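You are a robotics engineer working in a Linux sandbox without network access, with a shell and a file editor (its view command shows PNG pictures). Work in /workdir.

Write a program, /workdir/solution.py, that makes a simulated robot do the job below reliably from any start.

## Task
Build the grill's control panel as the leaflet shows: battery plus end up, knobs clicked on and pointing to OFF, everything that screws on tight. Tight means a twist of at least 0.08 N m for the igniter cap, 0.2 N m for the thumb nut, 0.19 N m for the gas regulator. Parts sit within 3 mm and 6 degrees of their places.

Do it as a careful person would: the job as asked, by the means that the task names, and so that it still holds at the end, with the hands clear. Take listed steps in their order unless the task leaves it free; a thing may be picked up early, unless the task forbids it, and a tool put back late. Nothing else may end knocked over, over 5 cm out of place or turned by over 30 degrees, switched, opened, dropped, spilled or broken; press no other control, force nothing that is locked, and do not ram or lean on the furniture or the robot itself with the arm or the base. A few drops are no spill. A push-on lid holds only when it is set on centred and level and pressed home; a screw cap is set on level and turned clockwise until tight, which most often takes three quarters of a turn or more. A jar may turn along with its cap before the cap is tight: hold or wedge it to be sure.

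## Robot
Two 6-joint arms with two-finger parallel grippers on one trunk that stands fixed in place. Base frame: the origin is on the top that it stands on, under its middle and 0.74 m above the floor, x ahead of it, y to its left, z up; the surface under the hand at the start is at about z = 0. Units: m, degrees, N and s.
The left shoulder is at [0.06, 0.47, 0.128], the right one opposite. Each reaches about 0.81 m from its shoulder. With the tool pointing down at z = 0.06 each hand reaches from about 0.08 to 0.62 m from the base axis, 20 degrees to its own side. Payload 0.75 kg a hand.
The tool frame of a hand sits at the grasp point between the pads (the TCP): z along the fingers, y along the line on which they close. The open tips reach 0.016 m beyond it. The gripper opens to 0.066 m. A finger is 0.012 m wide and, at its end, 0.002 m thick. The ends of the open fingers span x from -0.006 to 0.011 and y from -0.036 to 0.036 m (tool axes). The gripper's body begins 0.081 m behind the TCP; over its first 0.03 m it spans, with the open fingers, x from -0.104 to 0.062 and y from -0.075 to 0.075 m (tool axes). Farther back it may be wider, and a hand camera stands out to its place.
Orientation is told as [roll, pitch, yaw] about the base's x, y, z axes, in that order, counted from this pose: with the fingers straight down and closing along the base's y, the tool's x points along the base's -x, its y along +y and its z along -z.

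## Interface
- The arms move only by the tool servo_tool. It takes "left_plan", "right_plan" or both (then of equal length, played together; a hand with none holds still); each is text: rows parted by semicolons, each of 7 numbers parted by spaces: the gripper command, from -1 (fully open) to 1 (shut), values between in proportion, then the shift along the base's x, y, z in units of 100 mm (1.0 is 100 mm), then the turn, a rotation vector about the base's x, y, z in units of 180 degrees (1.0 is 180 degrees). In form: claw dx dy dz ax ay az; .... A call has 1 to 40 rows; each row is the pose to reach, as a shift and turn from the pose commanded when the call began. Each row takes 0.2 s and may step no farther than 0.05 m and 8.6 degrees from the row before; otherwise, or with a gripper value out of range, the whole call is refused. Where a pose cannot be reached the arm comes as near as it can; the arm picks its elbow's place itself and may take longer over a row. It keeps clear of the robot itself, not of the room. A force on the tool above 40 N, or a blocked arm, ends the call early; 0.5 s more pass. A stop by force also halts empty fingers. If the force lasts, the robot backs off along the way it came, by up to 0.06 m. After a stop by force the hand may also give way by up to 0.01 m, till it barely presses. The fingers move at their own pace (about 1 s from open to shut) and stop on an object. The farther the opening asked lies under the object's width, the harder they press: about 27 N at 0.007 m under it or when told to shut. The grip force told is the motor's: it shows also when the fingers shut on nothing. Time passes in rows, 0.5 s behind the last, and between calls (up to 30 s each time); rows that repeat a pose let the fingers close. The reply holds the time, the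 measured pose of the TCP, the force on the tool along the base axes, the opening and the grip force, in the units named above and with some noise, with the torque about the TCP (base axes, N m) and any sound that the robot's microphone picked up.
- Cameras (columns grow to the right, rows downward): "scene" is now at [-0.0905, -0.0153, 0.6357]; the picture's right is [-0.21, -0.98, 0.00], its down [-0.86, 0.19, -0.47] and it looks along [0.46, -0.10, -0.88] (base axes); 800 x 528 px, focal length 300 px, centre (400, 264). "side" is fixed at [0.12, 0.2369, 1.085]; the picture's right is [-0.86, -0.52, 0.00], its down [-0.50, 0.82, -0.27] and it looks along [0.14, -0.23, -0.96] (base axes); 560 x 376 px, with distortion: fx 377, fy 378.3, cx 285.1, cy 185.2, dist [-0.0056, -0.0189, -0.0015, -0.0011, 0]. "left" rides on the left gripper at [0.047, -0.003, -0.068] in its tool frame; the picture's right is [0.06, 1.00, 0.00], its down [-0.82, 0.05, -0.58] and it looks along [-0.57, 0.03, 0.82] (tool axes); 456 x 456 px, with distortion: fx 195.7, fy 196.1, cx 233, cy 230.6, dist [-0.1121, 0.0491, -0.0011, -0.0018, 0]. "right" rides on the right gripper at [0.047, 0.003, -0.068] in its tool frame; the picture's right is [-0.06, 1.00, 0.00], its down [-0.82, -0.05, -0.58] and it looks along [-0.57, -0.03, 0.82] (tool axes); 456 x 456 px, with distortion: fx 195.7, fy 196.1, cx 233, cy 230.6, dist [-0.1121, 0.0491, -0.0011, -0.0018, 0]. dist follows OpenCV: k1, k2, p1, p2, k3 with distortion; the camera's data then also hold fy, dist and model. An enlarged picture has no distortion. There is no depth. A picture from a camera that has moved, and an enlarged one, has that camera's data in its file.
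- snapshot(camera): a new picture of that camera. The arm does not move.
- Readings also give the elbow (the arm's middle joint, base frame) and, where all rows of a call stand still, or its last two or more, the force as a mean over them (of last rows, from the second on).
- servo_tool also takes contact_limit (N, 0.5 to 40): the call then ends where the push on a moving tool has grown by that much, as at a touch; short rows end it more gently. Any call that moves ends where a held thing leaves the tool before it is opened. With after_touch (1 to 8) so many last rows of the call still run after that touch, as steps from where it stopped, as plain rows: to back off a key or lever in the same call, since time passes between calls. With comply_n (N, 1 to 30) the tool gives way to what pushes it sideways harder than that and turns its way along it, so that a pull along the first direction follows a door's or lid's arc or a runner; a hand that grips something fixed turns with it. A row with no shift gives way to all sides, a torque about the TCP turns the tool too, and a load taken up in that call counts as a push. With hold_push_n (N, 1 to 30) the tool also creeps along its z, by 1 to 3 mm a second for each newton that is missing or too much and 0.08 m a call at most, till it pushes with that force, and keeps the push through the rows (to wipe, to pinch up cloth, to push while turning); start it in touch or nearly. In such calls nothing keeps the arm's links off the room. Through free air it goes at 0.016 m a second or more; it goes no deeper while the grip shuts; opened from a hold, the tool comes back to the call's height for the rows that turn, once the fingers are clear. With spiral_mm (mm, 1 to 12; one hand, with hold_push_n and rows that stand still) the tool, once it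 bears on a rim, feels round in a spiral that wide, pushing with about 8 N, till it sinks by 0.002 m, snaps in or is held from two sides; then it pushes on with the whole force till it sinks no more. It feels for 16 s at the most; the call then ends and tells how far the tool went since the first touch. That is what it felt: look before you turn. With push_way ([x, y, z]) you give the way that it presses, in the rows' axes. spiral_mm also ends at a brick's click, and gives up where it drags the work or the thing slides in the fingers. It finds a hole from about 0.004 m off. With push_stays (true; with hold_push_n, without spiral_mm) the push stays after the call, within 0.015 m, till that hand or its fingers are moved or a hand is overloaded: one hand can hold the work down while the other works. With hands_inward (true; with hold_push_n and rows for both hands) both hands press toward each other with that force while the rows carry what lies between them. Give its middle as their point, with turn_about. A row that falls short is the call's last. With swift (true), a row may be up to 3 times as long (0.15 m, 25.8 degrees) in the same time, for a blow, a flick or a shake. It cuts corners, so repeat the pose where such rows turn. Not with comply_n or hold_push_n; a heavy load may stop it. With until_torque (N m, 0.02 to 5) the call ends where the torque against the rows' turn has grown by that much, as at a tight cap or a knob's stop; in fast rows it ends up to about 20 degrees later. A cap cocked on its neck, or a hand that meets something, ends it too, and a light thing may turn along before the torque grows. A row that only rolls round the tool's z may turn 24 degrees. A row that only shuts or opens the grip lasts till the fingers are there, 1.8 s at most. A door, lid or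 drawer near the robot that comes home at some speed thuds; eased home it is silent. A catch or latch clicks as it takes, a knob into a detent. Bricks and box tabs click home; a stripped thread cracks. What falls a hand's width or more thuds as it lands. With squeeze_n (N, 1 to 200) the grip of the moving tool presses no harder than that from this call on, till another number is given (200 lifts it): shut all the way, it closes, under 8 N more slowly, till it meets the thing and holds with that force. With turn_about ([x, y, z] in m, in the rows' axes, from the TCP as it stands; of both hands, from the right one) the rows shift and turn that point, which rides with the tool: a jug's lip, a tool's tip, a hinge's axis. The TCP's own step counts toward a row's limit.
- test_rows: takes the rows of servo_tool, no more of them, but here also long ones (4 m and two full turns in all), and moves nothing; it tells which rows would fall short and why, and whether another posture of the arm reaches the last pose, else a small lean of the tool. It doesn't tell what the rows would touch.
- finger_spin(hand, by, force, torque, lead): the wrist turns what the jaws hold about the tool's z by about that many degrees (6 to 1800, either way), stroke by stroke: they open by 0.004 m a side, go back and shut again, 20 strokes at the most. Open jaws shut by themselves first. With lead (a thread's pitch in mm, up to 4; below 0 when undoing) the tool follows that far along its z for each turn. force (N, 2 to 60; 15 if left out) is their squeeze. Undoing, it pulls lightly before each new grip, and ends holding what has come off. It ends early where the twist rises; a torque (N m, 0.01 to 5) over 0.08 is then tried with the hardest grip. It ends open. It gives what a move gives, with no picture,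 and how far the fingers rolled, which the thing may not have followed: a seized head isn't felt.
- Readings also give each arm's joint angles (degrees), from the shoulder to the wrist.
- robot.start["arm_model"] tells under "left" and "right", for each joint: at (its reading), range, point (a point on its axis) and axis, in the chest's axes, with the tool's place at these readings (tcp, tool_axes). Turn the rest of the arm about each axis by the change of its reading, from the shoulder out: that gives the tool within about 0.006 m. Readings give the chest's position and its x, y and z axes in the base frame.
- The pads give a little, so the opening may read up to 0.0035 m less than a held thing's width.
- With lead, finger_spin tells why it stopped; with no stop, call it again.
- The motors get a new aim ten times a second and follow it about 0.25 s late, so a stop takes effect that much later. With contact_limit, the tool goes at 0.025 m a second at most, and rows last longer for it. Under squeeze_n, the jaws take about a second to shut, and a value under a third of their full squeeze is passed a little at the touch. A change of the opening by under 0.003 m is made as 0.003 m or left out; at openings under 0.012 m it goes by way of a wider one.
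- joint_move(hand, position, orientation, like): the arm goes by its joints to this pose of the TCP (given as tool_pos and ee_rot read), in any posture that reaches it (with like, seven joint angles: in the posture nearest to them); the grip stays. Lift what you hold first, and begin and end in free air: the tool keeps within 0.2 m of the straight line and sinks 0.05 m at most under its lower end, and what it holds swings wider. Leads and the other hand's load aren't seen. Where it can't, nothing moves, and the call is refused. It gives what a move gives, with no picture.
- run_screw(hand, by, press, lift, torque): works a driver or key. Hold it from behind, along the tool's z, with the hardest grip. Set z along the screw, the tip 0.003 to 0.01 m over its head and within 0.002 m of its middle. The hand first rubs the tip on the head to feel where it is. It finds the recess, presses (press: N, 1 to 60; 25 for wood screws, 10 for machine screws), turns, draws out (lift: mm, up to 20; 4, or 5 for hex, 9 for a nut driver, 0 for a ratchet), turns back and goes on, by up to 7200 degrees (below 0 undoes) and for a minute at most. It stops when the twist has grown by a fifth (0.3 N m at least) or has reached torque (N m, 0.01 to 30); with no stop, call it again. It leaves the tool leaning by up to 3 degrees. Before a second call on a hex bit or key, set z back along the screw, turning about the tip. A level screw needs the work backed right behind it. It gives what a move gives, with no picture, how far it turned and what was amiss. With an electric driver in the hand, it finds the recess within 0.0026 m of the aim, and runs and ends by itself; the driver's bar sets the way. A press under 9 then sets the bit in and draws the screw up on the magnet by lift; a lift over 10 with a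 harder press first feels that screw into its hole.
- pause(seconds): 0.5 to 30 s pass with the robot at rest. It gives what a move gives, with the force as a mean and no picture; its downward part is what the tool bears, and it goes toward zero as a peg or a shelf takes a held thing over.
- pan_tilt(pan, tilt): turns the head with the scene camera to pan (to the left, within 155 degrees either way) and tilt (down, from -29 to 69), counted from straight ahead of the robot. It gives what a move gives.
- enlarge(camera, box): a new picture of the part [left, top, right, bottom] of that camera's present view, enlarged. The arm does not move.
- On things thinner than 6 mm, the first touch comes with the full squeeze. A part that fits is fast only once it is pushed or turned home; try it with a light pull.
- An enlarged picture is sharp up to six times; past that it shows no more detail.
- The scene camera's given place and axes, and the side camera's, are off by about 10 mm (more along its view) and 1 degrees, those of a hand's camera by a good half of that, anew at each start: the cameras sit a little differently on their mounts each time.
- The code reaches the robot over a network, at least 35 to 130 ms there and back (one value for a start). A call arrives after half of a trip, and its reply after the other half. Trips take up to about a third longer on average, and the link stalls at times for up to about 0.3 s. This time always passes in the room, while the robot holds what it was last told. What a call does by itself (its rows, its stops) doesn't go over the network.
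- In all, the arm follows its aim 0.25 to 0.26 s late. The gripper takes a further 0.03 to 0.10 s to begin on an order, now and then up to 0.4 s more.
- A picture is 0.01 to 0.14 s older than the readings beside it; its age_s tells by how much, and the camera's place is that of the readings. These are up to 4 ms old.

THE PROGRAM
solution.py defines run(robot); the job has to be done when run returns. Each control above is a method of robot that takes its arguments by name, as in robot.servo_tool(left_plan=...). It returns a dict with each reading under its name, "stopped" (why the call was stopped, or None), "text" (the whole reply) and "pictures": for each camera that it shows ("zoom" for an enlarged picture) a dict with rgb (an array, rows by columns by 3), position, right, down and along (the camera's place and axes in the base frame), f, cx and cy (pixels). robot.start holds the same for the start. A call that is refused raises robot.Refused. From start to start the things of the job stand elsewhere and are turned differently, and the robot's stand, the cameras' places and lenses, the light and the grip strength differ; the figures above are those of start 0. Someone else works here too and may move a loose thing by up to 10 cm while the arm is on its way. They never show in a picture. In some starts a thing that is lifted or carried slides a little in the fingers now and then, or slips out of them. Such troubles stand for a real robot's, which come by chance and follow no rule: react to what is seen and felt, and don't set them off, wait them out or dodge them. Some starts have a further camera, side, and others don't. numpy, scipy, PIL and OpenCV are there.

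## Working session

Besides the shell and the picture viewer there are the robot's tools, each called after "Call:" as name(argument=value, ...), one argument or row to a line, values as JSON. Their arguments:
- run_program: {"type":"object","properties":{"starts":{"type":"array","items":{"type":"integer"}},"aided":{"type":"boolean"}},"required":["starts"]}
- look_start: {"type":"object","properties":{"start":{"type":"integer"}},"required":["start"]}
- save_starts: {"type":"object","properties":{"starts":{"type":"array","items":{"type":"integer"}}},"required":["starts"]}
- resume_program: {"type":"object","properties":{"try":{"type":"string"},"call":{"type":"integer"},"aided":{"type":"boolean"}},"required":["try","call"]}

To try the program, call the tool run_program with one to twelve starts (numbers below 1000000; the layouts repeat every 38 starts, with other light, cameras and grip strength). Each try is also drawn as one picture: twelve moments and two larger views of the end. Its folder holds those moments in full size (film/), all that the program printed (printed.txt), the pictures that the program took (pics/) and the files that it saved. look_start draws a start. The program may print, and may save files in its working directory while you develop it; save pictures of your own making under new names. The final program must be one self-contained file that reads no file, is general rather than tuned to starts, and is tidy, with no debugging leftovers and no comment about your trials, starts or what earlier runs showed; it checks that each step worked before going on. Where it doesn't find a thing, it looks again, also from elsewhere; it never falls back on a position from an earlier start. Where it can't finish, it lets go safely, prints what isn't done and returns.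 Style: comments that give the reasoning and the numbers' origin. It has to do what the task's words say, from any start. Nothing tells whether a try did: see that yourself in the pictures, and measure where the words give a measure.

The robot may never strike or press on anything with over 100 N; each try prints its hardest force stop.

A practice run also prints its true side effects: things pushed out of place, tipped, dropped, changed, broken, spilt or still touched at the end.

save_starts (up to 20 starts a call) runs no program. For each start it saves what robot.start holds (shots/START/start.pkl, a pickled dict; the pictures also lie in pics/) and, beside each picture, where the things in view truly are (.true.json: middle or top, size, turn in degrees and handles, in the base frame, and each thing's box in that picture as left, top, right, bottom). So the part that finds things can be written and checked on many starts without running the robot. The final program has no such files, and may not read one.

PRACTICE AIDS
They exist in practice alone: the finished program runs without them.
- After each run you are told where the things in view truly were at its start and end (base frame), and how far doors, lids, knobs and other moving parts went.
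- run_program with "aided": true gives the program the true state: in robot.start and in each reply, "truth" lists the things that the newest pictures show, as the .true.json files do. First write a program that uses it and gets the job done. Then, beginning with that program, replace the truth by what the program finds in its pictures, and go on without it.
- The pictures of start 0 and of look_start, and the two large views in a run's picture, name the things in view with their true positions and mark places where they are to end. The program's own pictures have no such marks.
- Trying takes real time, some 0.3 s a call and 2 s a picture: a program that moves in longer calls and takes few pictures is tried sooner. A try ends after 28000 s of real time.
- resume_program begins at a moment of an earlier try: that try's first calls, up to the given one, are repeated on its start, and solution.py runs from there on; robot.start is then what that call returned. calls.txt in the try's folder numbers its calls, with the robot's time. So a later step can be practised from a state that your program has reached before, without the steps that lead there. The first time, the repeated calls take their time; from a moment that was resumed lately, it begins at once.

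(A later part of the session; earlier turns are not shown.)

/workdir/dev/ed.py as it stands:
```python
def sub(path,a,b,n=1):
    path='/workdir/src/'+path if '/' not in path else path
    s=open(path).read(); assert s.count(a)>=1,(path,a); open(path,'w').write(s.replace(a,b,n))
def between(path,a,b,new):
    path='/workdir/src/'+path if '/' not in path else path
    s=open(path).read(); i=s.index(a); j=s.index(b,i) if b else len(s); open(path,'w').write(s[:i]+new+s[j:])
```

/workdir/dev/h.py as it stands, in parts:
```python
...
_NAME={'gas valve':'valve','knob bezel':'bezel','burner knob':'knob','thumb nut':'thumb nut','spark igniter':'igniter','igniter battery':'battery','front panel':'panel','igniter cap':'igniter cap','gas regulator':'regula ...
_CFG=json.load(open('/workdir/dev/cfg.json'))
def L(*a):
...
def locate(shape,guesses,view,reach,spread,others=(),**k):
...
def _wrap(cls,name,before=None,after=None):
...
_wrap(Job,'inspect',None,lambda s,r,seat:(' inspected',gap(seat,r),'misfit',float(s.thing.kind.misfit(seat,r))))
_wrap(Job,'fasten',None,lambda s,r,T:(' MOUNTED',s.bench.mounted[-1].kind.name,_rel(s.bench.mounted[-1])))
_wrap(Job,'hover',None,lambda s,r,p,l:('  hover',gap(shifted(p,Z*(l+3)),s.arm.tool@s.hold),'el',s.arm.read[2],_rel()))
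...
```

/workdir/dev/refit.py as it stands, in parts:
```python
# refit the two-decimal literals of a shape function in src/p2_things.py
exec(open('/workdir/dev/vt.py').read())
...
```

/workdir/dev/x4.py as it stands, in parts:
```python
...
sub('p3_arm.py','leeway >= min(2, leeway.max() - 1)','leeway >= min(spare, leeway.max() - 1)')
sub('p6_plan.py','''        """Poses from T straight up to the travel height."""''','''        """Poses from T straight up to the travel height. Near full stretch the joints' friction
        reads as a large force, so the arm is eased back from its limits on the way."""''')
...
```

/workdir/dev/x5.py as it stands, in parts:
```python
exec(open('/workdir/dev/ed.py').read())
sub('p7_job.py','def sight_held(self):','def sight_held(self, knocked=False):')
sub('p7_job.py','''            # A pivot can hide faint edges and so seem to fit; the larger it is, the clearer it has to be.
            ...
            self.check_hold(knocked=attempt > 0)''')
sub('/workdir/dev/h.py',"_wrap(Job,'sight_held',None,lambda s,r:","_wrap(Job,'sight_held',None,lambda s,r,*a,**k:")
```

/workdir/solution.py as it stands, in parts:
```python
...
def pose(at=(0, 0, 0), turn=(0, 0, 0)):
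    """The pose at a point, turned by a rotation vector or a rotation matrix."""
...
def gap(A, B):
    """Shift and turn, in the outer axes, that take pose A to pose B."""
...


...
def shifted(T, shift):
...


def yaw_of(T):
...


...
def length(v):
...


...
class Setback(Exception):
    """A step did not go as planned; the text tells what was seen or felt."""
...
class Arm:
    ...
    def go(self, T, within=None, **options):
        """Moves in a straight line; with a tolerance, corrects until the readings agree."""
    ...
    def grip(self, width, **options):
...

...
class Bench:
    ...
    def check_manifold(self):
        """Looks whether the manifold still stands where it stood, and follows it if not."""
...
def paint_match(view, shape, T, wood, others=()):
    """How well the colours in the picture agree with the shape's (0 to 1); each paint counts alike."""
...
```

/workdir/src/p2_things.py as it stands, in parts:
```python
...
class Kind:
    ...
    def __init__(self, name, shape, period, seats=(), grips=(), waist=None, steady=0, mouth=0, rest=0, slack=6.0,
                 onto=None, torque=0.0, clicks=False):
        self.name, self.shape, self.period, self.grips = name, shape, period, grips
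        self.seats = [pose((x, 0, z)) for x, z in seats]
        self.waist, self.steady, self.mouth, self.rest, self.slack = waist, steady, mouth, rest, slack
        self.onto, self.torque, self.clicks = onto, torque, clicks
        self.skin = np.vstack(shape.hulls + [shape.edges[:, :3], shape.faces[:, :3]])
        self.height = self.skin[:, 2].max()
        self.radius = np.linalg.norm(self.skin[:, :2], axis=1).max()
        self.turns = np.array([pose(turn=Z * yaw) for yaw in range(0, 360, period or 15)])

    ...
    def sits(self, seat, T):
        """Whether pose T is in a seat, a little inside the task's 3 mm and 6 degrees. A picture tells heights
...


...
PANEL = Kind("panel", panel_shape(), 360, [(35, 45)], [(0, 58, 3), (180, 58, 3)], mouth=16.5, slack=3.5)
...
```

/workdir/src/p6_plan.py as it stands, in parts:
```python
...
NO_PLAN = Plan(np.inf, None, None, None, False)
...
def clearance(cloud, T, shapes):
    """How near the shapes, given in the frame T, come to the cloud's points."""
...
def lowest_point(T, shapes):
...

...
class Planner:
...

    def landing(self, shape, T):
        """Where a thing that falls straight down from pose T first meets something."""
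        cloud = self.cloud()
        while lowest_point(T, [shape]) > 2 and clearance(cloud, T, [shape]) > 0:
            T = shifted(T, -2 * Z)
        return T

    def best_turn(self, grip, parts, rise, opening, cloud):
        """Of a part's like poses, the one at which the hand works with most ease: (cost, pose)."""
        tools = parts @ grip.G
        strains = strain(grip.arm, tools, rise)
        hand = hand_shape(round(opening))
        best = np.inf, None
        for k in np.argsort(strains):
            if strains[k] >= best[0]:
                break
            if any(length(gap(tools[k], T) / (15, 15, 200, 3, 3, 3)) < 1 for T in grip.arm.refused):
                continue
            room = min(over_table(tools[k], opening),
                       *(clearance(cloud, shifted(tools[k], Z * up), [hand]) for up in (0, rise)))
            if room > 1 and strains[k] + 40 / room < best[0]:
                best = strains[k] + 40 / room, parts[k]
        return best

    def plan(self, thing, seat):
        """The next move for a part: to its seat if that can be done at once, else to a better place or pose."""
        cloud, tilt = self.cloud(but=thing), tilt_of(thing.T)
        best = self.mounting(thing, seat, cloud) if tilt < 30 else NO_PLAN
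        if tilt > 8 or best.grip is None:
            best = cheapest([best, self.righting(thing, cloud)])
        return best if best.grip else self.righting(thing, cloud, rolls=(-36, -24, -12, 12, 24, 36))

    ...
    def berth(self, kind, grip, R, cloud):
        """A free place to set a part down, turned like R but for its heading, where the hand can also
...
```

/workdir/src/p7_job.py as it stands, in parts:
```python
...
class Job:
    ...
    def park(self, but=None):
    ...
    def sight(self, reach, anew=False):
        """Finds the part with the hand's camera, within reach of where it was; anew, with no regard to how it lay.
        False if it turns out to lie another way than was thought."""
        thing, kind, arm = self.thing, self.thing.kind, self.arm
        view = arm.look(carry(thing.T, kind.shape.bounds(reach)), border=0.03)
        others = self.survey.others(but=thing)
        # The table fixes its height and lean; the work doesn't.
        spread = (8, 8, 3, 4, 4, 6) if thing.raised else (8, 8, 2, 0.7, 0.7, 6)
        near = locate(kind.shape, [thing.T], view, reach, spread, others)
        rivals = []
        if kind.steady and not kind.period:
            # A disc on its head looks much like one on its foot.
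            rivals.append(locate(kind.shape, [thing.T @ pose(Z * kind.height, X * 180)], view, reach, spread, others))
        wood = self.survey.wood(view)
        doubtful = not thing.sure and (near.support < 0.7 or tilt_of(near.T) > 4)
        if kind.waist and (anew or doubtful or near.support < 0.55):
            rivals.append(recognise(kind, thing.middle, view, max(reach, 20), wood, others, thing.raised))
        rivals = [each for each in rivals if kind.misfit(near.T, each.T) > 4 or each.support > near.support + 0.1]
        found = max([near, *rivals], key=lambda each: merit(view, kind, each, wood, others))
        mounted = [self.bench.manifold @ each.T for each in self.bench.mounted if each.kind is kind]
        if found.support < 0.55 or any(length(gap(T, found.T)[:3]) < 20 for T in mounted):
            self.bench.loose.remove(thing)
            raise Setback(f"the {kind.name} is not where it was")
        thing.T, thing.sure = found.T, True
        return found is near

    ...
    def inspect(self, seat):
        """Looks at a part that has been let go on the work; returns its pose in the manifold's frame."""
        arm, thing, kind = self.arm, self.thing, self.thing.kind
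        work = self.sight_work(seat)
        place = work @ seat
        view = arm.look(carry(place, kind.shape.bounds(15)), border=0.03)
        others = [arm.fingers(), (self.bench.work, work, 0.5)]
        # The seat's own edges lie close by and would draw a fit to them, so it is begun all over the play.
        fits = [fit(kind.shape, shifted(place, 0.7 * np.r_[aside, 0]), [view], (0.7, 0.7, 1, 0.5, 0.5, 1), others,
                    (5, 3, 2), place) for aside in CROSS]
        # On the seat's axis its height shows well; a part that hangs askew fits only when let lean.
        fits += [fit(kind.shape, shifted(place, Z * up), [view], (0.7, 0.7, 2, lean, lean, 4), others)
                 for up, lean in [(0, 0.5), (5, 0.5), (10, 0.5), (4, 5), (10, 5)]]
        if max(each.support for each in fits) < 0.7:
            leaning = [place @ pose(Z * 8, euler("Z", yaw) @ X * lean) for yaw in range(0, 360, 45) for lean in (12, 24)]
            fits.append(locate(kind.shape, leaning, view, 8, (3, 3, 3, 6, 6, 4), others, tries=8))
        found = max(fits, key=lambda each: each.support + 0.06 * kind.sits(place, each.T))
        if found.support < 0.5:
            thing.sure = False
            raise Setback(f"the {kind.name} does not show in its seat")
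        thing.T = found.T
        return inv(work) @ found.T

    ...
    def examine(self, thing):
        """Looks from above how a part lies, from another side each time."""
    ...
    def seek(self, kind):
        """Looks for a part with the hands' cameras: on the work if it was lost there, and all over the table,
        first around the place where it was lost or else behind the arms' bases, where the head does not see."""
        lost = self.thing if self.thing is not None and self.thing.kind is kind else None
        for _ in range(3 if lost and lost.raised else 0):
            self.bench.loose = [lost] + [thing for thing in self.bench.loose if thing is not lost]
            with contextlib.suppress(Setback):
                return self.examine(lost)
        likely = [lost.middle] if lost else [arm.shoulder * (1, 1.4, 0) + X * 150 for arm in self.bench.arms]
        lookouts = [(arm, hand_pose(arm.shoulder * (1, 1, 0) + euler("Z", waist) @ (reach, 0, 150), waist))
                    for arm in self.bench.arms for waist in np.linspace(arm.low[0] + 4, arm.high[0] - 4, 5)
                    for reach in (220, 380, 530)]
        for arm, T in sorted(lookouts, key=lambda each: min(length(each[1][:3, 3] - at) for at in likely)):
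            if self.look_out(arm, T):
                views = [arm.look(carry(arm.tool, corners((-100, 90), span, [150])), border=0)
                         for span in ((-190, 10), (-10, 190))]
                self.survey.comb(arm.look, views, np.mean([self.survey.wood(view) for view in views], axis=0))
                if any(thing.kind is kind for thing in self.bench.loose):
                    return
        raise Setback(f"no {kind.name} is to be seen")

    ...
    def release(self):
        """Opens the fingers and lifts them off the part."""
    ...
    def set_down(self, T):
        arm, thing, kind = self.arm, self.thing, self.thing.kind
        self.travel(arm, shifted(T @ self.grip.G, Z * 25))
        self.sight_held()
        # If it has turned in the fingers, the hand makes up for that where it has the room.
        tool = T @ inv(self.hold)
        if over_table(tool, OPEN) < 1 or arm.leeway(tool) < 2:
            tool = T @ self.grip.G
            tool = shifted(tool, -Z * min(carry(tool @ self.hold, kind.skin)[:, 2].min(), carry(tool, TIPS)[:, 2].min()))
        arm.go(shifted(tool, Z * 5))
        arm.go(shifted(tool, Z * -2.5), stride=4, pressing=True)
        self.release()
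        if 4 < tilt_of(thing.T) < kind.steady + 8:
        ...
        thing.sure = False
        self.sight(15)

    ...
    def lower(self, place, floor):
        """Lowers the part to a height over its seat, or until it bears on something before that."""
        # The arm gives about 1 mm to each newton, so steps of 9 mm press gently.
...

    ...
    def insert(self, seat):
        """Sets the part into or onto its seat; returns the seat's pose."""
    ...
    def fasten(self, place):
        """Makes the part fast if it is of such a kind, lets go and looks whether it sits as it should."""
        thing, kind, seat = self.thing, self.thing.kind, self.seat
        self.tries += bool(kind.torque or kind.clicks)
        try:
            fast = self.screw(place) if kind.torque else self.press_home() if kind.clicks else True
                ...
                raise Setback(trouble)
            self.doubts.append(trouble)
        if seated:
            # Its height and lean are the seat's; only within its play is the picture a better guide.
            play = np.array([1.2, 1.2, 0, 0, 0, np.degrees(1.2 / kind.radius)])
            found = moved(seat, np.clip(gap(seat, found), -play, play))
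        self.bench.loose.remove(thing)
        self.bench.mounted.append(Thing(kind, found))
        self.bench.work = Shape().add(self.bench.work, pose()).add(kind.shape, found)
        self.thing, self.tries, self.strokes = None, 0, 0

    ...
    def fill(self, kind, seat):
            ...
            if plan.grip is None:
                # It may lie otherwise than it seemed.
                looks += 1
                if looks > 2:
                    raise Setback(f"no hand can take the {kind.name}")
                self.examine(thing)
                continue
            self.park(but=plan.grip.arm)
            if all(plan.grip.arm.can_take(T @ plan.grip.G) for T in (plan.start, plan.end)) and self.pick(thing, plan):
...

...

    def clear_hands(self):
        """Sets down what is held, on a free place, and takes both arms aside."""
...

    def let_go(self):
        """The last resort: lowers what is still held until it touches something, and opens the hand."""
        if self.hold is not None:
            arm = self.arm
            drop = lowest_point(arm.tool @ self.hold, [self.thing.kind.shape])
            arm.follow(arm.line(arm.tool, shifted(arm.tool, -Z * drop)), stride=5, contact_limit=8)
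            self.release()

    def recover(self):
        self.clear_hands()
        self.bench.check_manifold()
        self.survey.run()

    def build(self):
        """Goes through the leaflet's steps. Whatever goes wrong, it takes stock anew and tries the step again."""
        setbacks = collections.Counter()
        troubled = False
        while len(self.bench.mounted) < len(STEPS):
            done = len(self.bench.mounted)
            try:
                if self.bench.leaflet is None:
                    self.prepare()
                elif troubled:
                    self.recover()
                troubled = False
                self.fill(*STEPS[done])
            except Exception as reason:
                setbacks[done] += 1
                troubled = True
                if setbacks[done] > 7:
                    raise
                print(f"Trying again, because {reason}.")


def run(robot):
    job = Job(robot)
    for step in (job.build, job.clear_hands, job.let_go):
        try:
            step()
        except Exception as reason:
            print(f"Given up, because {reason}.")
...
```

```bash
cd /workdir && cp -r src dev/src_ctx10 && cat > /tmp/e1.py <<'E'
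import sys; sys.path.insert(0,'/workdir/dev')
from ed import sub,between
f='p7_job.py'
sub(f,'''        wood = self.survey.wood(view)
        doubtful =''','''        if kind is PANEL and thing.raised:
            # On the stems it may hang rolled about its length.
            level = pose(thing.middle, Z * yaw_of(thing.T))
            rolled = [level @ pose(turn=X * roll) @ pose(Z * -kind.height / 2) for roll in range(-60, 61, 12)]
            rivals += [locate(kind.shape, [T], view, reach, (8, 8, 6, 6, 6, 4), others) for T in rolled]
        wood = self.survey.wood(view)
        doubtful =''')
sub(f,'''        if found.support < 0.55 or any(length(gap(T, found.T)[:3]) < 20 for T in mounted):
''','''        # True fits match the colours by 0.6 and more; the panel's back, which has no stripes, by 0.5.
        painted = paint_match(view, kind.shape, found.T, wood, others) > (0.7 if kind is PANEL else 0.35)
        if found.support < 0.55 or not painted or any(length(gap(T, found.T)[:3]) < 20 for T in mounted):
''')
sub(f,'''        if found.support < 0.5:
            thing.sure = False
            raise Setback(f"the {kind.name} does not show in its seat")''','''        if found.support < 0.5:
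            raise Setback(f"the {kind.name} does not show in its seat")''')
between(f,'''        """Looks for a part with the hands' cameras: on the work''','''        likely = ''','''        """Looks for a part all over the table with the hands' cameras: first around the place
        where it was lost, or else behind the arms' bases, where the head does not see."""
        lost = self.thing if self.thing is not None and self.thing.kind is kind else None
''')
sub(f,'''        arm.go(shifted(tool, Z * 5))
        arm.go(shifted(tool, Z * -2.5), stride=4, pressing=True)
''','''        self.lower(tool @ self.hold, 1.5)
''')
sub(f,'''        """Lowers the part to a height over its seat, or until it bears on something before that."""''',
 '''        """Lowers the part to 4 mm under a height over a place, or until it bears on something before that."""''')
sub(f,'''        self.tries += bool(kind.torque or kind.clicks)
''','''        self.tries += kind.fastens
''')
sub(f,'''            self.doubts.append(trouble)
        if seated:
''','''            self.doubts.append(trouble)
        self.count_in(seat, found)

    def count_in(self, seat, found):
        """From now on the part belongs to the work."""
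        thing, kind = self.thing, self.thing.kind
        if kind.sits(seat, found):
''')
sub(f,'''        thing, kind, seat = self.thing, self.thing.kind, self.seat
        self.tries +=''','''        kind, seat = self.thing.kind, self.seat
        self.tries +=''')
sub(f,'''                # It may lie otherwise than it seemed.
                looks += 1
                if looks > 2:
                    raise Setback(f"no hand can take the {kind.name}")
                self.examine(thing)
                continue
''','''                # It may lie otherwise than it seemed, or have slipped out of the fingers right into its seat.
                looks += 1
                if looks > 2:
                    raise Setback(f"no hand can take the {kind.name}")
                self.examine(thing)
                if not kind.fastens and length(gap(self.bench.manifold @ seat, thing.T)[:3]) < 8:
                    found = self.inspect(seat)
                    if kind.sits(seat, found):
                        return self.count_in(seat, found)
                continue
''')
between(f,'''    def clear_hands(self):''','''    def build(self):''','''    def let_go(self):
        """Lets go where the hand is. A part that has slipped may have been caught again farther up,
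        so whatever the fingers have is first lowered until it bears on something."""
        if self.hold is not None:
            thing, held = self.thing, self.arm.tool @ self.hold
            if self.arm.width > 2:
                with contextlib.suppress(Setback):
                    self.lower(shifted(held, -Z * lowest_point(held, [thing.kind.shape])), 0)
                self.release()
            else:
                thing.T, self.hold = held, None
            thing.T = self.planner.landing(thing)

    def clear_hands(self):
        """Sets down what is held, on a free place if it is still in its grip, and takes both arms aside."""
        if self.hold is not None:
            self.tries = 0
        for _ in range(2):
            if self.hold is not None and abs(self.arm.width - self.grip.width) < 5:
                _, there = self.planner.berth(self.thing.kind, self.grip, self.taken, self.planner.cloud(self.thing))
                with contextlib.suppress(Setback):
                    self.set_down(self.taken if there is None else there)
        self.let_go()
        self.park()

    def find_on_work(self, thing):
        """Looks how a part lies that was let go or lost over the work, from up to three sides."""
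        for _ in range(3):
            self.bench.loose = [thing] + [other for other in self.bench.loose if other is not thing]
            with contextlib.suppress(Setback):
                return self.examine(thing)

    def recover(self):
        self.clear_hands()
        self.bench.check_manifold()
        if self.thing is not None and self.thing.raised and not self.tries:
            self.find_on_work(self.thing)
            self.park()
        self.survey.run()

''')
f='p6_plan.py'
between(f,'''    def landing(''','''    def best_turn''','''    def landing(self, thing):
        """Where a thing that falls straight down first meets something."""
        cloud, shapes, T = self.cloud(but=thing), [thing.kind.shape], thing.T
        while lowest_point(T, shapes) > 2 and clearance(cloud, T, shapes) > 0:
            T = shifted(T, -2 * Z)
        return T

''')
sub(f,'''if tilt < 30 else NO_PLAN''','''if tilt < 30 or not thing.kind.waist else NO_PLAN''')
f='p2_things.py'
sub(f,'''        self.onto, self.torque, self.clicks = onto, torque, clicks
''','''        self.onto, self.torque, self.clicks, self.fastens = onto, torque, clicks, bool(torque or clicks)
''')
sub('/workdir/dev/h.py','''_wrap(Job,'fasten',None,lambda s,r,T:(' MOUNTED\'''','''_wrap(Job,'let_go',lambda s:('LETGO',s.arm.width) if s.hold is not None else ())
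_wrap(Job,'count_in',None,lambda s,r,*a:(' MOUNTED\'''')
E
python3 /tmp/e1.py && python3 dev/build.py dev/h.py && python3 -m pyflakes solution.py 2>/dev/null | head; sed -n '/def examine/,/def seek/p' src/p7_job.py
```

```text
2248 lines
    def examine(self, thing):
        """Looks from above how a part lies, from another side each time."""
        sides = list(itertools.product(self.bench.arms, range(0, 360, 30)))
        for k in self.bench.random.permutation(len(sides)):
            arm, yaw = sides[k]
            if self.look_out(arm, hand_pose(thing.middle * (1, 1, 0) + Z * (TRAVEL_HEIGHT + 16), yaw)):
                self.thing = thing
                self.sight(30, anew=True)
                return

    def seek(self, kind):
```

```bash
cd /workdir && cat > /tmp/e2.py <<'E'
import sys; sys.path.insert(0,'/workdir/dev')
from ed import sub,between
f='p7_job.py'
sub(f,'''                self.sight(30, anew=True)
                return
''','''                self.sight(30, anew=True)
                return
        raise Setback(f"no hand can look at the {thing.kind.name}")
''')
E
python3 /tmp/e2.py && python3 dev/build.py dev/h.py && echo '{"botch":[4,5,6,7,8,10,11,13,14,15]}' > dev/cfg.json
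```

```text
2249 lines
```

Call:
run_program(
  starts=[80,4,85,86,87,88],
  aided=true,
)

```text
start 80: the program ran to its end; ended at 858 s after 753 calls; force stops 0; side effects: none; picture: runs/045_start80/film.png
truly, at the start (base frame, m): gas manifold middle [0.292, 0.135, 0.036], turned -90.0 degrees; gas valve middle [0.491, 0.391, 0.031], turned 4.0 degrees; knob bezel middle [0.178, 0.236, 0.007], turned 101.0 degrees; gas valve middle [0.278, 0.497, 0.031], turned -79.0 degrees; knob bezel middle [0.161, 0.142, 0.007], turned 154.0 degrees; gas valve middle [0.43, 0.568, 0.031], turned 7.0 degrees; knob bezel middle [0.015, 0.158, 0.007], turned 92.0 degrees; spark igniter middle [0.244, 0.411, 0.026], turned -46.0 degrees; igniter battery middle [0.171, -0.008, 0.025], turned -39.0 degrees; front panel middle [0.452, 0.188, 0.007], turned -85.0 degrees; burner knob middle [0.389, -0.195, 0.013], turned -119.0 degrees; burner knob middle [0.109, 0.021, 0.013], turned 152.0 degrees; burner knob middle [0.145, -0.188, 0.013], turned -4.0 degrees; thumb nut middle [0.159, 0.292, 0.008], turned -73.0 degrees; thumb nut middle [0.075, -0.222, 0.008], turned -159.0 degrees; igniter cap middle [0.172, -0.055, 0.015], turned -10.0 degrees
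truly, at the end (base frame, m): gas manifold middle [0.292, 0.135, 0.036], turned -90.0 degrees; gas valve middle [0.299, 0.068, 0.051], turned -90.0 degrees; knob bezel middle [0.178, 0.236, 0.007], turned 101.0 degrees; gas valve middle [0.3, 0.129, 0.051], turned -90.0 degrees; knob bezel middle [0.161, 0.142, 0.007], turned 154.0 degrees; gas valve middle [0.3, 0.192, 0.051], turned -91.0 degrees; knob bezel middle [0.015, 0.158, 0.007], turned 92.0 degrees; spark igniter middle [0.291, 0.001, 0.046], turned 90.0 degrees; igniter battery middle [0.171, -0.008, 0.025], turned -39.0 degrees; front panel middle [0.292, 0.1, 0.052], turned -91.0 degrees; burner knob middle [0.389, -0.195, 0.013], turned -119.0 degrees; burner knob middle [0.109, 0.021, 0.013], turned 152.0 degrees; burner knob middle [0.145, -0.188, 0.013], turned -4.0 degrees; thumb nut middle [0.285, 0.282, 0.031], turned 87.0 degrees; thumb nut middle [0.075, -0.222, 0.008], turned -159.0 degrees; igniter cap middle [0.172, -0.055, 0.015], turned -10.0 degrees
Trying again, because the panel does not sit in its place.
Trying again, because the thumb nut has come off its thread.
Trying again, because the thumb nut does not show in its seat.
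Trying again, because no hand can take the thumb nut.
Trying again, because no hand can take the thumb nut.
Trying again, because no hand can take the thumb nut.
Trying again, because no hand can take the thumb nut.
Trying again, because no hand can take the thumb nut.
Given up, because no hand can take the thumb nut.
Not done: thumb nut, thumb nut, bezel, bezel, bezel, knob, knob, knob, battery, igniter cap, regulator.
mounted 5 cpu 259 wall 912

start 4: the program ran to its end; ended at 932 s after 813 calls; force stops 0; side effects: none; picture: runs/045_start4/film.png
truly, at the start (base frame, m): gas manifold middle [0.293, 0.135, 0.036], turned -90.0 degrees; gas valve middle [0.491, 0.391, 0.031], turned 4.0 degrees; knob bezel middle [0.179, 0.236, 0.007], turned 101.0 degrees; gas valve middle [0.278, 0.497, 0.031], turned -80.0 degrees; knob bezel middle [0.161, 0.142, 0.007], turned 154.0 degrees; gas valve middle [0.43, 0.568, 0.031], turned 7.0 degrees; knob bezel middle [0.016, 0.158, 0.007], turned 92.0 degrees; spark igniter middle [0.244, 0.411, 0.026], turned -46.0 degrees; igniter battery middle [0.171, -0.008, 0.025], turned -39.0 degrees; front panel middle [0.452, 0.188, 0.007], turned -85.0 degrees; burner knob middle [0.389, -0.195, 0.013], turned -119.0 degrees; burner knob middle [0.109, 0.021, 0.013], turned 152.0 degrees; burner knob middle [0.145, -0.188, 0.013], turned -4.0 degrees; thumb nut middle [0.16, 0.292, 0.008], turned -73.0 degrees; thumb nut middle [0.075, -0.222, 0.008], turned -159.0 degrees; igniter cap middle [0.172, -0.055, 0.015], turned -10.0 degrees
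truly, at the end (base frame, m): gas manifold middle [0.293, 0.135, 0.036], turned -90.0 degrees; gas valve middle [0.3, 0.067, 0.051], turned -90.0 degrees; knob bezel middle [0.179, 0.236, 0.007], turned 101.0 degrees; gas valve middle [0.3, 0.13, 0.051], turned -90.0 degrees; knob bezel middle [0.161, 0.142, 0.007], turned 154.0 degrees; gas valve middle [0.3, 0.192, 0.051], turned -90.0 degrees; knob bezel middle [0.016, 0.158, 0.007], turned 92.0 degrees; spark igniter middle [0.291, 0.001, 0.046], turned 90.0 degrees; igniter battery middle [0.171, -0.008, 0.025], turned -39.0 degrees; front panel middle [0.293, 0.101, 0.052], turned -91.0 degrees; burner knob middle [0.389, -0.195, 0.013], turned -119.0 degrees; burner knob middle [0.109, 0.021, 0.013], turned 152.0 degrees; burner knob middle [0.145, -0.188, 0.013], turned -4.0 degrees; thumb nut middle [0.272, 0.21, 0.071], turned -61.0 degrees; thumb nut middle [0.075, -0.222, 0.008], turned -159.0 degrees; igniter cap middle [0.172, -0.055, 0.015], turned -10.0 degrees
Trying again, because the panel does not sit in its place.
Trying again, because the thumb nut has come off its thread.
Trying again, because the thumb nut does not show in its seat.
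Trying again, because the thumb nut is not where it was.
Trying again, because the fingers did not close on the thumb nut as expected.
Trying again, because the fingers did not close on the thumb nut as expected.
Trying again, because the thumb nut is not where it was.
Trying again, because the thumb nut is not where it was.
Given up, because the thumb nut is not where it was.
Not done: thumb nut, thumb nut, bezel, bezel, bezel, knob, knob, knob, battery, igniter cap, regulator.
mounted 5 cpu 224 wall 869

start 85: the program ran to its end; ended at 1026 s after 842 calls; force stops 0; side effects: none; picture: runs/045_start85/film.png
truly, at the start (base frame, m): gas manifold middle [0.355, 0.067, 0.036], turned -89.0 degrees; gas valve middle [0.44, 0.397, 0.031], turned -3.0 degrees; knob bezel middle [0.184, 0.357, 0.007], turned -65.0 degrees; gas valve middle [0.24, 0.298, 0.031], turned 82.0 degrees; knob bezel middle [0.204, -0.121, 0.007], turned -173.0 degrees; gas valve middle [0.305, 0.487, 0.031], turned 34.0 degrees; knob bezel middle [0.221, 0.155, 0.007], turned -122.0 degrees; spark igniter middle [0.401, 0.307, 0.026], turned 116.0 degrees; igniter battery middle [0.53, 0.008, 0.025], turned -179.0 degrees; front panel middle [0.477, 0.027, 0.007], turned -90.0 degrees; burner knob middle [0.326, -0.317, 0.013], turned 6.0 degrees; burner knob middle [0.217, -0.051, 0.013], turned -95.0 degrees; burner knob middle [0.132, -0.305, 0.013], turned 13.0 degrees; thumb nut middle [0.241, -0.195, 0.008], turned 35.0 degrees; thumb nut middle [0.394, -0.472, 0.008], turned -166.0 degrees; igniter cap middle [0.326, -0.171, 0.015], turned 67.0 degrees
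truly, at the end (base frame, m): gas manifold middle [0.355, 0.067, 0.036], turned -89.0 degrees; gas valve middle [0.361, 0.125, 0.051], turned -89.0 degrees; knob bezel middle [0.184, 0.357, 0.007], turned -65.0 degrees; gas valve middle [0.363, 0.0, 0.051], turned -89.0 degrees; knob bezel middle [0.204, -0.121, 0.007], turned -173.0 degrees; gas valve middle [0.362, 0.062, 0.051], turned -89.0 degrees; knob bezel middle [0.221, 0.155, 0.007], turned -122.0 degrees; spark igniter middle [0.357, -0.066, 0.046], turned -89.0 degrees; igniter battery middle [0.53, 0.008, 0.025], turned -179.0 degrees; front panel middle [0.355, 0.033, 0.052], turned -89.0 degrees; burner knob middle [0.326, -0.317, 0.013], turned 6.0 degrees; burner knob middle [0.217, -0.051, 0.013], turned -95.0 degrees; burner knob middle [0.132, -0.305, 0.013], turned 13.0 degrees; thumb nut middle [0.241, -0.195, 0.008], turned 35.0 degrees; thumb nut middle [0.361, 0.214, 0.028], turned -24.0 degrees; igniter cap middle [0.326, -0.171, 0.015], turned 67.0 degrees
Trying again, because the panel does not sit in its place.
Trying again, because the thumb nut has come off its thread.
Trying again, because the thumb nut does not show in its seat.
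Trying again, because the fingers did not close on the thumb nut as expected.
Trying again, because the thumb nut is not where it was.
Trying again, because the thumb nut is not where it was.
Trying again, because the thumb nut is not where it was.
Trying again, because the fingers did not close on the thumb nut as expected.
Given up, because the thumb nut is not where it was.
Not done: thumb nut, thumb nut, bezel, bezel, bezel, knob, knob, knob, battery, igniter cap, regulator.
mounted 5 cpu 228 wall 907

start 86: the program ran to its end; ended at 1041 s after 927 calls; force stops 0; side effects: none; picture: runs/045_start86/film.png
truly, at the start (base frame, m): gas manifold middle [0.351, 0.133, 0.036], turned -90.0 degrees; gas valve middle [0.074, 0.149, 0.031], turned 175.0 degrees; knob bezel middle [0.48, 0.41, 0.007], turned 158.0 degrees; gas valve middle [0.254, 0.115, 0.031], turned -152.0 degrees; knob bezel middle [0.167, 0.15, 0.007], turned 18.0 degrees; gas valve middle [0.16, 0.585, 0.031], turned 168.0 degrees; knob bezel middle [0.236, -0.041, 0.007], turned -44.0 degrees; spark igniter middle [0.246, 0.329, 0.026], turned 160.0 degrees; igniter battery middle [0.473, -0.113, 0.025], turned 94.0 degrees; front panel middle [0.484, 0.156, 0.007], turned -92.0 degrees; burner knob middle [0.167, -0.094, 0.013], turned 100.0 degrees; burner knob middle [0.182, 0.057, 0.013], turned -123.0 degrees; burner knob middle [0.35, -0.221, 0.013], turned -16.0 degrees; thumb nut middle [0.194, 0.225, 0.008], turned -88.0 degrees; thumb nut middle [0.415, -0.229, 0.008], turned -125.0 degrees; igniter cap middle [0.269, -0.177, 0.015], turned 149.0 degrees
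truly, at the end (base frame, m): gas manifold middle [0.351, 0.133, 0.036], turned -90.0 degrees; gas valve middle [0.359, 0.127, 0.051], turned -90.0 degrees; knob bezel middle [0.48, 0.41, 0.007], turned 158.0 degrees; gas valve middle [0.358, 0.19, 0.051], turned -90.0 degrees; knob bezel middle [0.167, 0.15, 0.007], turned 18.0 degrees; gas valve middle [0.359, 0.065, 0.051], turned -90.0 degrees; knob bezel middle [0.236, -0.041, 0.007], turned -44.0 degrees; spark igniter middle [0.352, -0.001, 0.046], turned -90.0 degrees; igniter battery middle [0.473, -0.113, 0.025], turned 94.0 degrees; front panel middle [0.351, 0.098, 0.052], turned -90.0 degrees; burner knob middle [0.167, -0.094, 0.013], turned 100.0 degrees; burner knob middle [0.182, 0.057, 0.013], turned -123.0 degrees; burner knob middle [0.35, -0.221, 0.013], turned -16.0 degrees; thumb nut middle [0.629, -0.163, 0.013], turned -62.0 degrees; thumb nut middle [0.415, -0.229, 0.008], turned -125.0 degrees; igniter cap middle [0.269, -0.177, 0.015], turned 149.0 degrees
Trying again, because the panel does not sit in its place.
Trying again, because the thumb nut has come off its thread.
Trying again, because the thumb nut does not show in its seat.
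Trying again, because the fingers did not close on the thumb nut as expected.
Trying again, because the left arm fell short: out of reach.
Trying again, because the thumb nut is not where it was.
Trying again, because the thumb nut is not where it was.
Trying again, because the thumb nut is not where it was.
Given up, because the thumb nut cannot be brought to its seat.
Not done: thumb nut, thumb nut, bezel, bezel, bezel, knob, knob, knob, battery, igniter cap, regulator.
mounted 5 cpu 277 wall 990

start 87: the program ran to its end; ended at 1295 s after 745 calls; force stops 0; side effects: none; picture: runs/045_start87/film.png
truly, at the start (base frame, m): gas manifold middle [0.326, 0.123, 0.036], turned -90.0 degrees; gas valve middle [0.409, 0.527, 0.031], turned 88.0 degrees; knob bezel middle [0.215, -0.097, 0.007], turned 149.0 degrees; gas valve middle [0.205, 0.337, 0.031], turned -159.0 degrees; knob bezel middle [0.126, 0.199, 0.007], turned 156.0 degrees; gas valve middle [0.197, 0.409, 0.031], turned -35.0 degrees; knob bezel middle [0.222, 0.22, 0.007], turned 164.0 degrees; spark igniter middle [0.251, 0.544, 0.026], turned 174.0 degrees; igniter battery middle [0.22, 0.062, 0.025], turned 2.0 degrees; front panel middle [0.455, 0.148, 0.007], turned -92.0 degrees; burner knob middle [0.492, -0.087, 0.013], turned -69.0 degrees; burner knob middle [0.426, -0.118, 0.013], turned -104.0 degrees; burner knob middle [0.254, -0.203, 0.013], turned -56.0 degrees; thumb nut middle [0.36, -0.226, 0.008], turned -44.0 degrees; thumb nut middle [0.147, -0.059, 0.008], turned 94.0 degrees; igniter cap middle [0.445, -0.31, 0.015], turned -143.0 degrees
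truly, at the end (base frame, m): gas manifold middle [0.326, 0.123, 0.036], turned -90.0 degrees; gas valve middle [0.334, 0.18, 0.051], turned -91.0 degrees; knob bezel middle [0.215, -0.097, 0.007], turned 149.0 degrees; gas valve middle [0.333, 0.117, 0.051], turned -91.0 degrees; knob bezel middle [0.126, 0.199, 0.007], turned 156.0 degrees; gas valve middle [0.333, 0.055, 0.051], turned -91.0 degrees; knob bezel middle [0.222, 0.22, 0.007], turned 164.0 degrees; spark igniter middle [0.326, -0.011, 0.046], turned -90.0 degrees; igniter battery middle [0.22, 0.062, 0.025], turned 2.0 degrees; front panel middle [0.325, 0.089, 0.052], turned -90.0 degrees; burner knob middle [0.492, -0.087, 0.013], turned -69.0 degrees; burner knob middle [0.426, -0.118, 0.013], turned -104.0 degrees; burner knob middle [0.254, -0.203, 0.013], turned -56.0 degrees; thumb nut middle [0.325, 0.27, 0.028], turned -45.0 degrees; thumb nut middle [0.147, -0.059, 0.008], turned 94.0 degrees; igniter cap middle [0.445, -0.31, 0.015], turned -143.0 degrees
Trying again, because the panel does not sit in its place.
Trying again, because the thumb nut has come off its thread.
Trying again, because the thumb nut does not show in its seat.
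Trying again, because no hand can take the thumb nut.
Trying again, because no hand can take the thumb nut.
Trying again, because no hand can take the thumb nut.
Trying again, because no hand can take the thumb nut.
Trying again, because no hand can take the thumb nut.
Given up, because no hand can take the thumb nut.
Not done: thumb nut, thumb nut, bezel, bezel, bezel, knob, knob, knob, battery, igniter cap, regulator.
mounted 5 cpu 618 wall 1376

start 88: the program ran to its end; ended at 697 s after 624 calls; force stops 19, the hardest at 40 N; side effects: none; picture: runs/045_start88/film.png
truly, at the start (base frame, m): gas manifold middle [0.326, 0.026, 0.036], turned -84.0 degrees; gas valve middle [0.145, 0.324, 0.031], turned -53.0 degrees; knob bezel middle [0.243, 0.486, 0.007], turned -30.0 degrees; gas valve middle [0.042, 0.148, 0.031], turned -57.0 degrees; knob bezel middle [0.271, 0.279, 0.007], turned -61.0 degrees; gas valve middle [0.324, 0.437, 0.031], turned -2.0 degrees; knob bezel middle [0.211, -0.124, 0.007], turned -12.0 degrees; spark igniter middle [0.53, 0.091, 0.026], turned -156.0 degrees; igniter battery middle [0.353, -0.378, 0.025], turned -40.0 degrees; front panel middle [0.459, 0.014, 0.007], turned -92.0 degrees; burner knob middle [0.13, 0.052, 0.013], turned -159.0 degrees; burner knob middle [0.463, -0.244, 0.013], turned 113.0 degrees; burner knob middle [0.205, -0.286, 0.013], turned 130.0 degrees; thumb nut middle [0.147, -0.318, 0.008], turned 2.0 degrees; thumb nut middle [0.276, -0.385, 0.008], turned 38.0 degrees; igniter cap middle [0.208, -0.211, 0.015], turned -169.0 degrees
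truly, at the end (base frame, m): gas manifold middle [0.326, 0.026, 0.036], turned -84.0 degrees; gas valve middle [0.335, 0.021, 0.051], turned -84.0 degrees; knob bezel middle [0.243, 0.486, 0.007], turned -30.0 degrees; gas valve middle [0.341, -0.041, 0.051], turned -84.0 degrees; knob bezel middle [0.271, 0.279, 0.007], turned -61.0 degrees; gas valve middle [0.328, 0.084, 0.051], turned -84.0 degrees; knob bezel middle [0.211, -0.124, 0.007], turned -12.0 degrees; spark igniter middle [0.34, -0.107, 0.046], turned 96.0 degrees; igniter battery middle [0.353, -0.378, 0.025], turned -40.0 degrees; front panel middle [0.55, -0.415, 0.007], turned -132.0 degrees; burner knob middle [0.13, 0.052, 0.013], turned -159.0 degrees; burner knob middle [0.463, -0.244, 0.013], turned 113.0 degrees; burner knob middle [0.205, -0.286, 0.013], turned 130.0 degrees; thumb nut middle [0.147, -0.318, 0.008], turned 2.0 degrees; thumb nut middle [0.276, -0.385, 0.008], turned 38.0 degrees; igniter cap middle [0.208, -0.211, 0.015], turned -169.0 degrees
Trying again, because the panel is not where it was.
Trying again, because the right arm stopped: stopped in row 3 (right hand): the force on the tool passed its limit at 40 N (the readings are from after the stop); the commanded pose is now the measured one.
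Trying again, because the right arm stopped: stopped in row 4 (right hand): the force on the tool passed its limit at 40 N (the readings are from after the stop); the commanded pose is now the measured one.
Trying again, because the right arm stopped: stopped in row 4 (right hand): the force on the tool passed its limit at 40 N (the readings are from after the stop); the commanded pose is now the measured one.
Trying again, because the right arm stopped: stopped in row 4 (right hand): the force on the tool passed its limit at 40 N (the readings are from after the stop); the commanded pose is now the measured one.
Trying again, because the right arm stopped: stopped in row 4 (right hand): the force on the tool passed its limit at 40 N (the readings are from after the stop); the commanded pose is now the measured one.
Trying again, because the right arm stopped: stopped in row 4 (right hand): the force on the tool passed its limit at 40 N (the readings are from after the stop); the commanded pose is now the measured one.
Given up, because the right arm stopped: stopped in row 5 (right hand): the force on the tool passed its limit at 40 N (the readings are from after the stop); the commanded pose is now the measured one.
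Not done: panel, thumb nut, thumb nut, bezel, bezel, bezel, knob, knob, knob, battery, igniter cap, regulator.
mounted 4 cpu 158 wall 656
```

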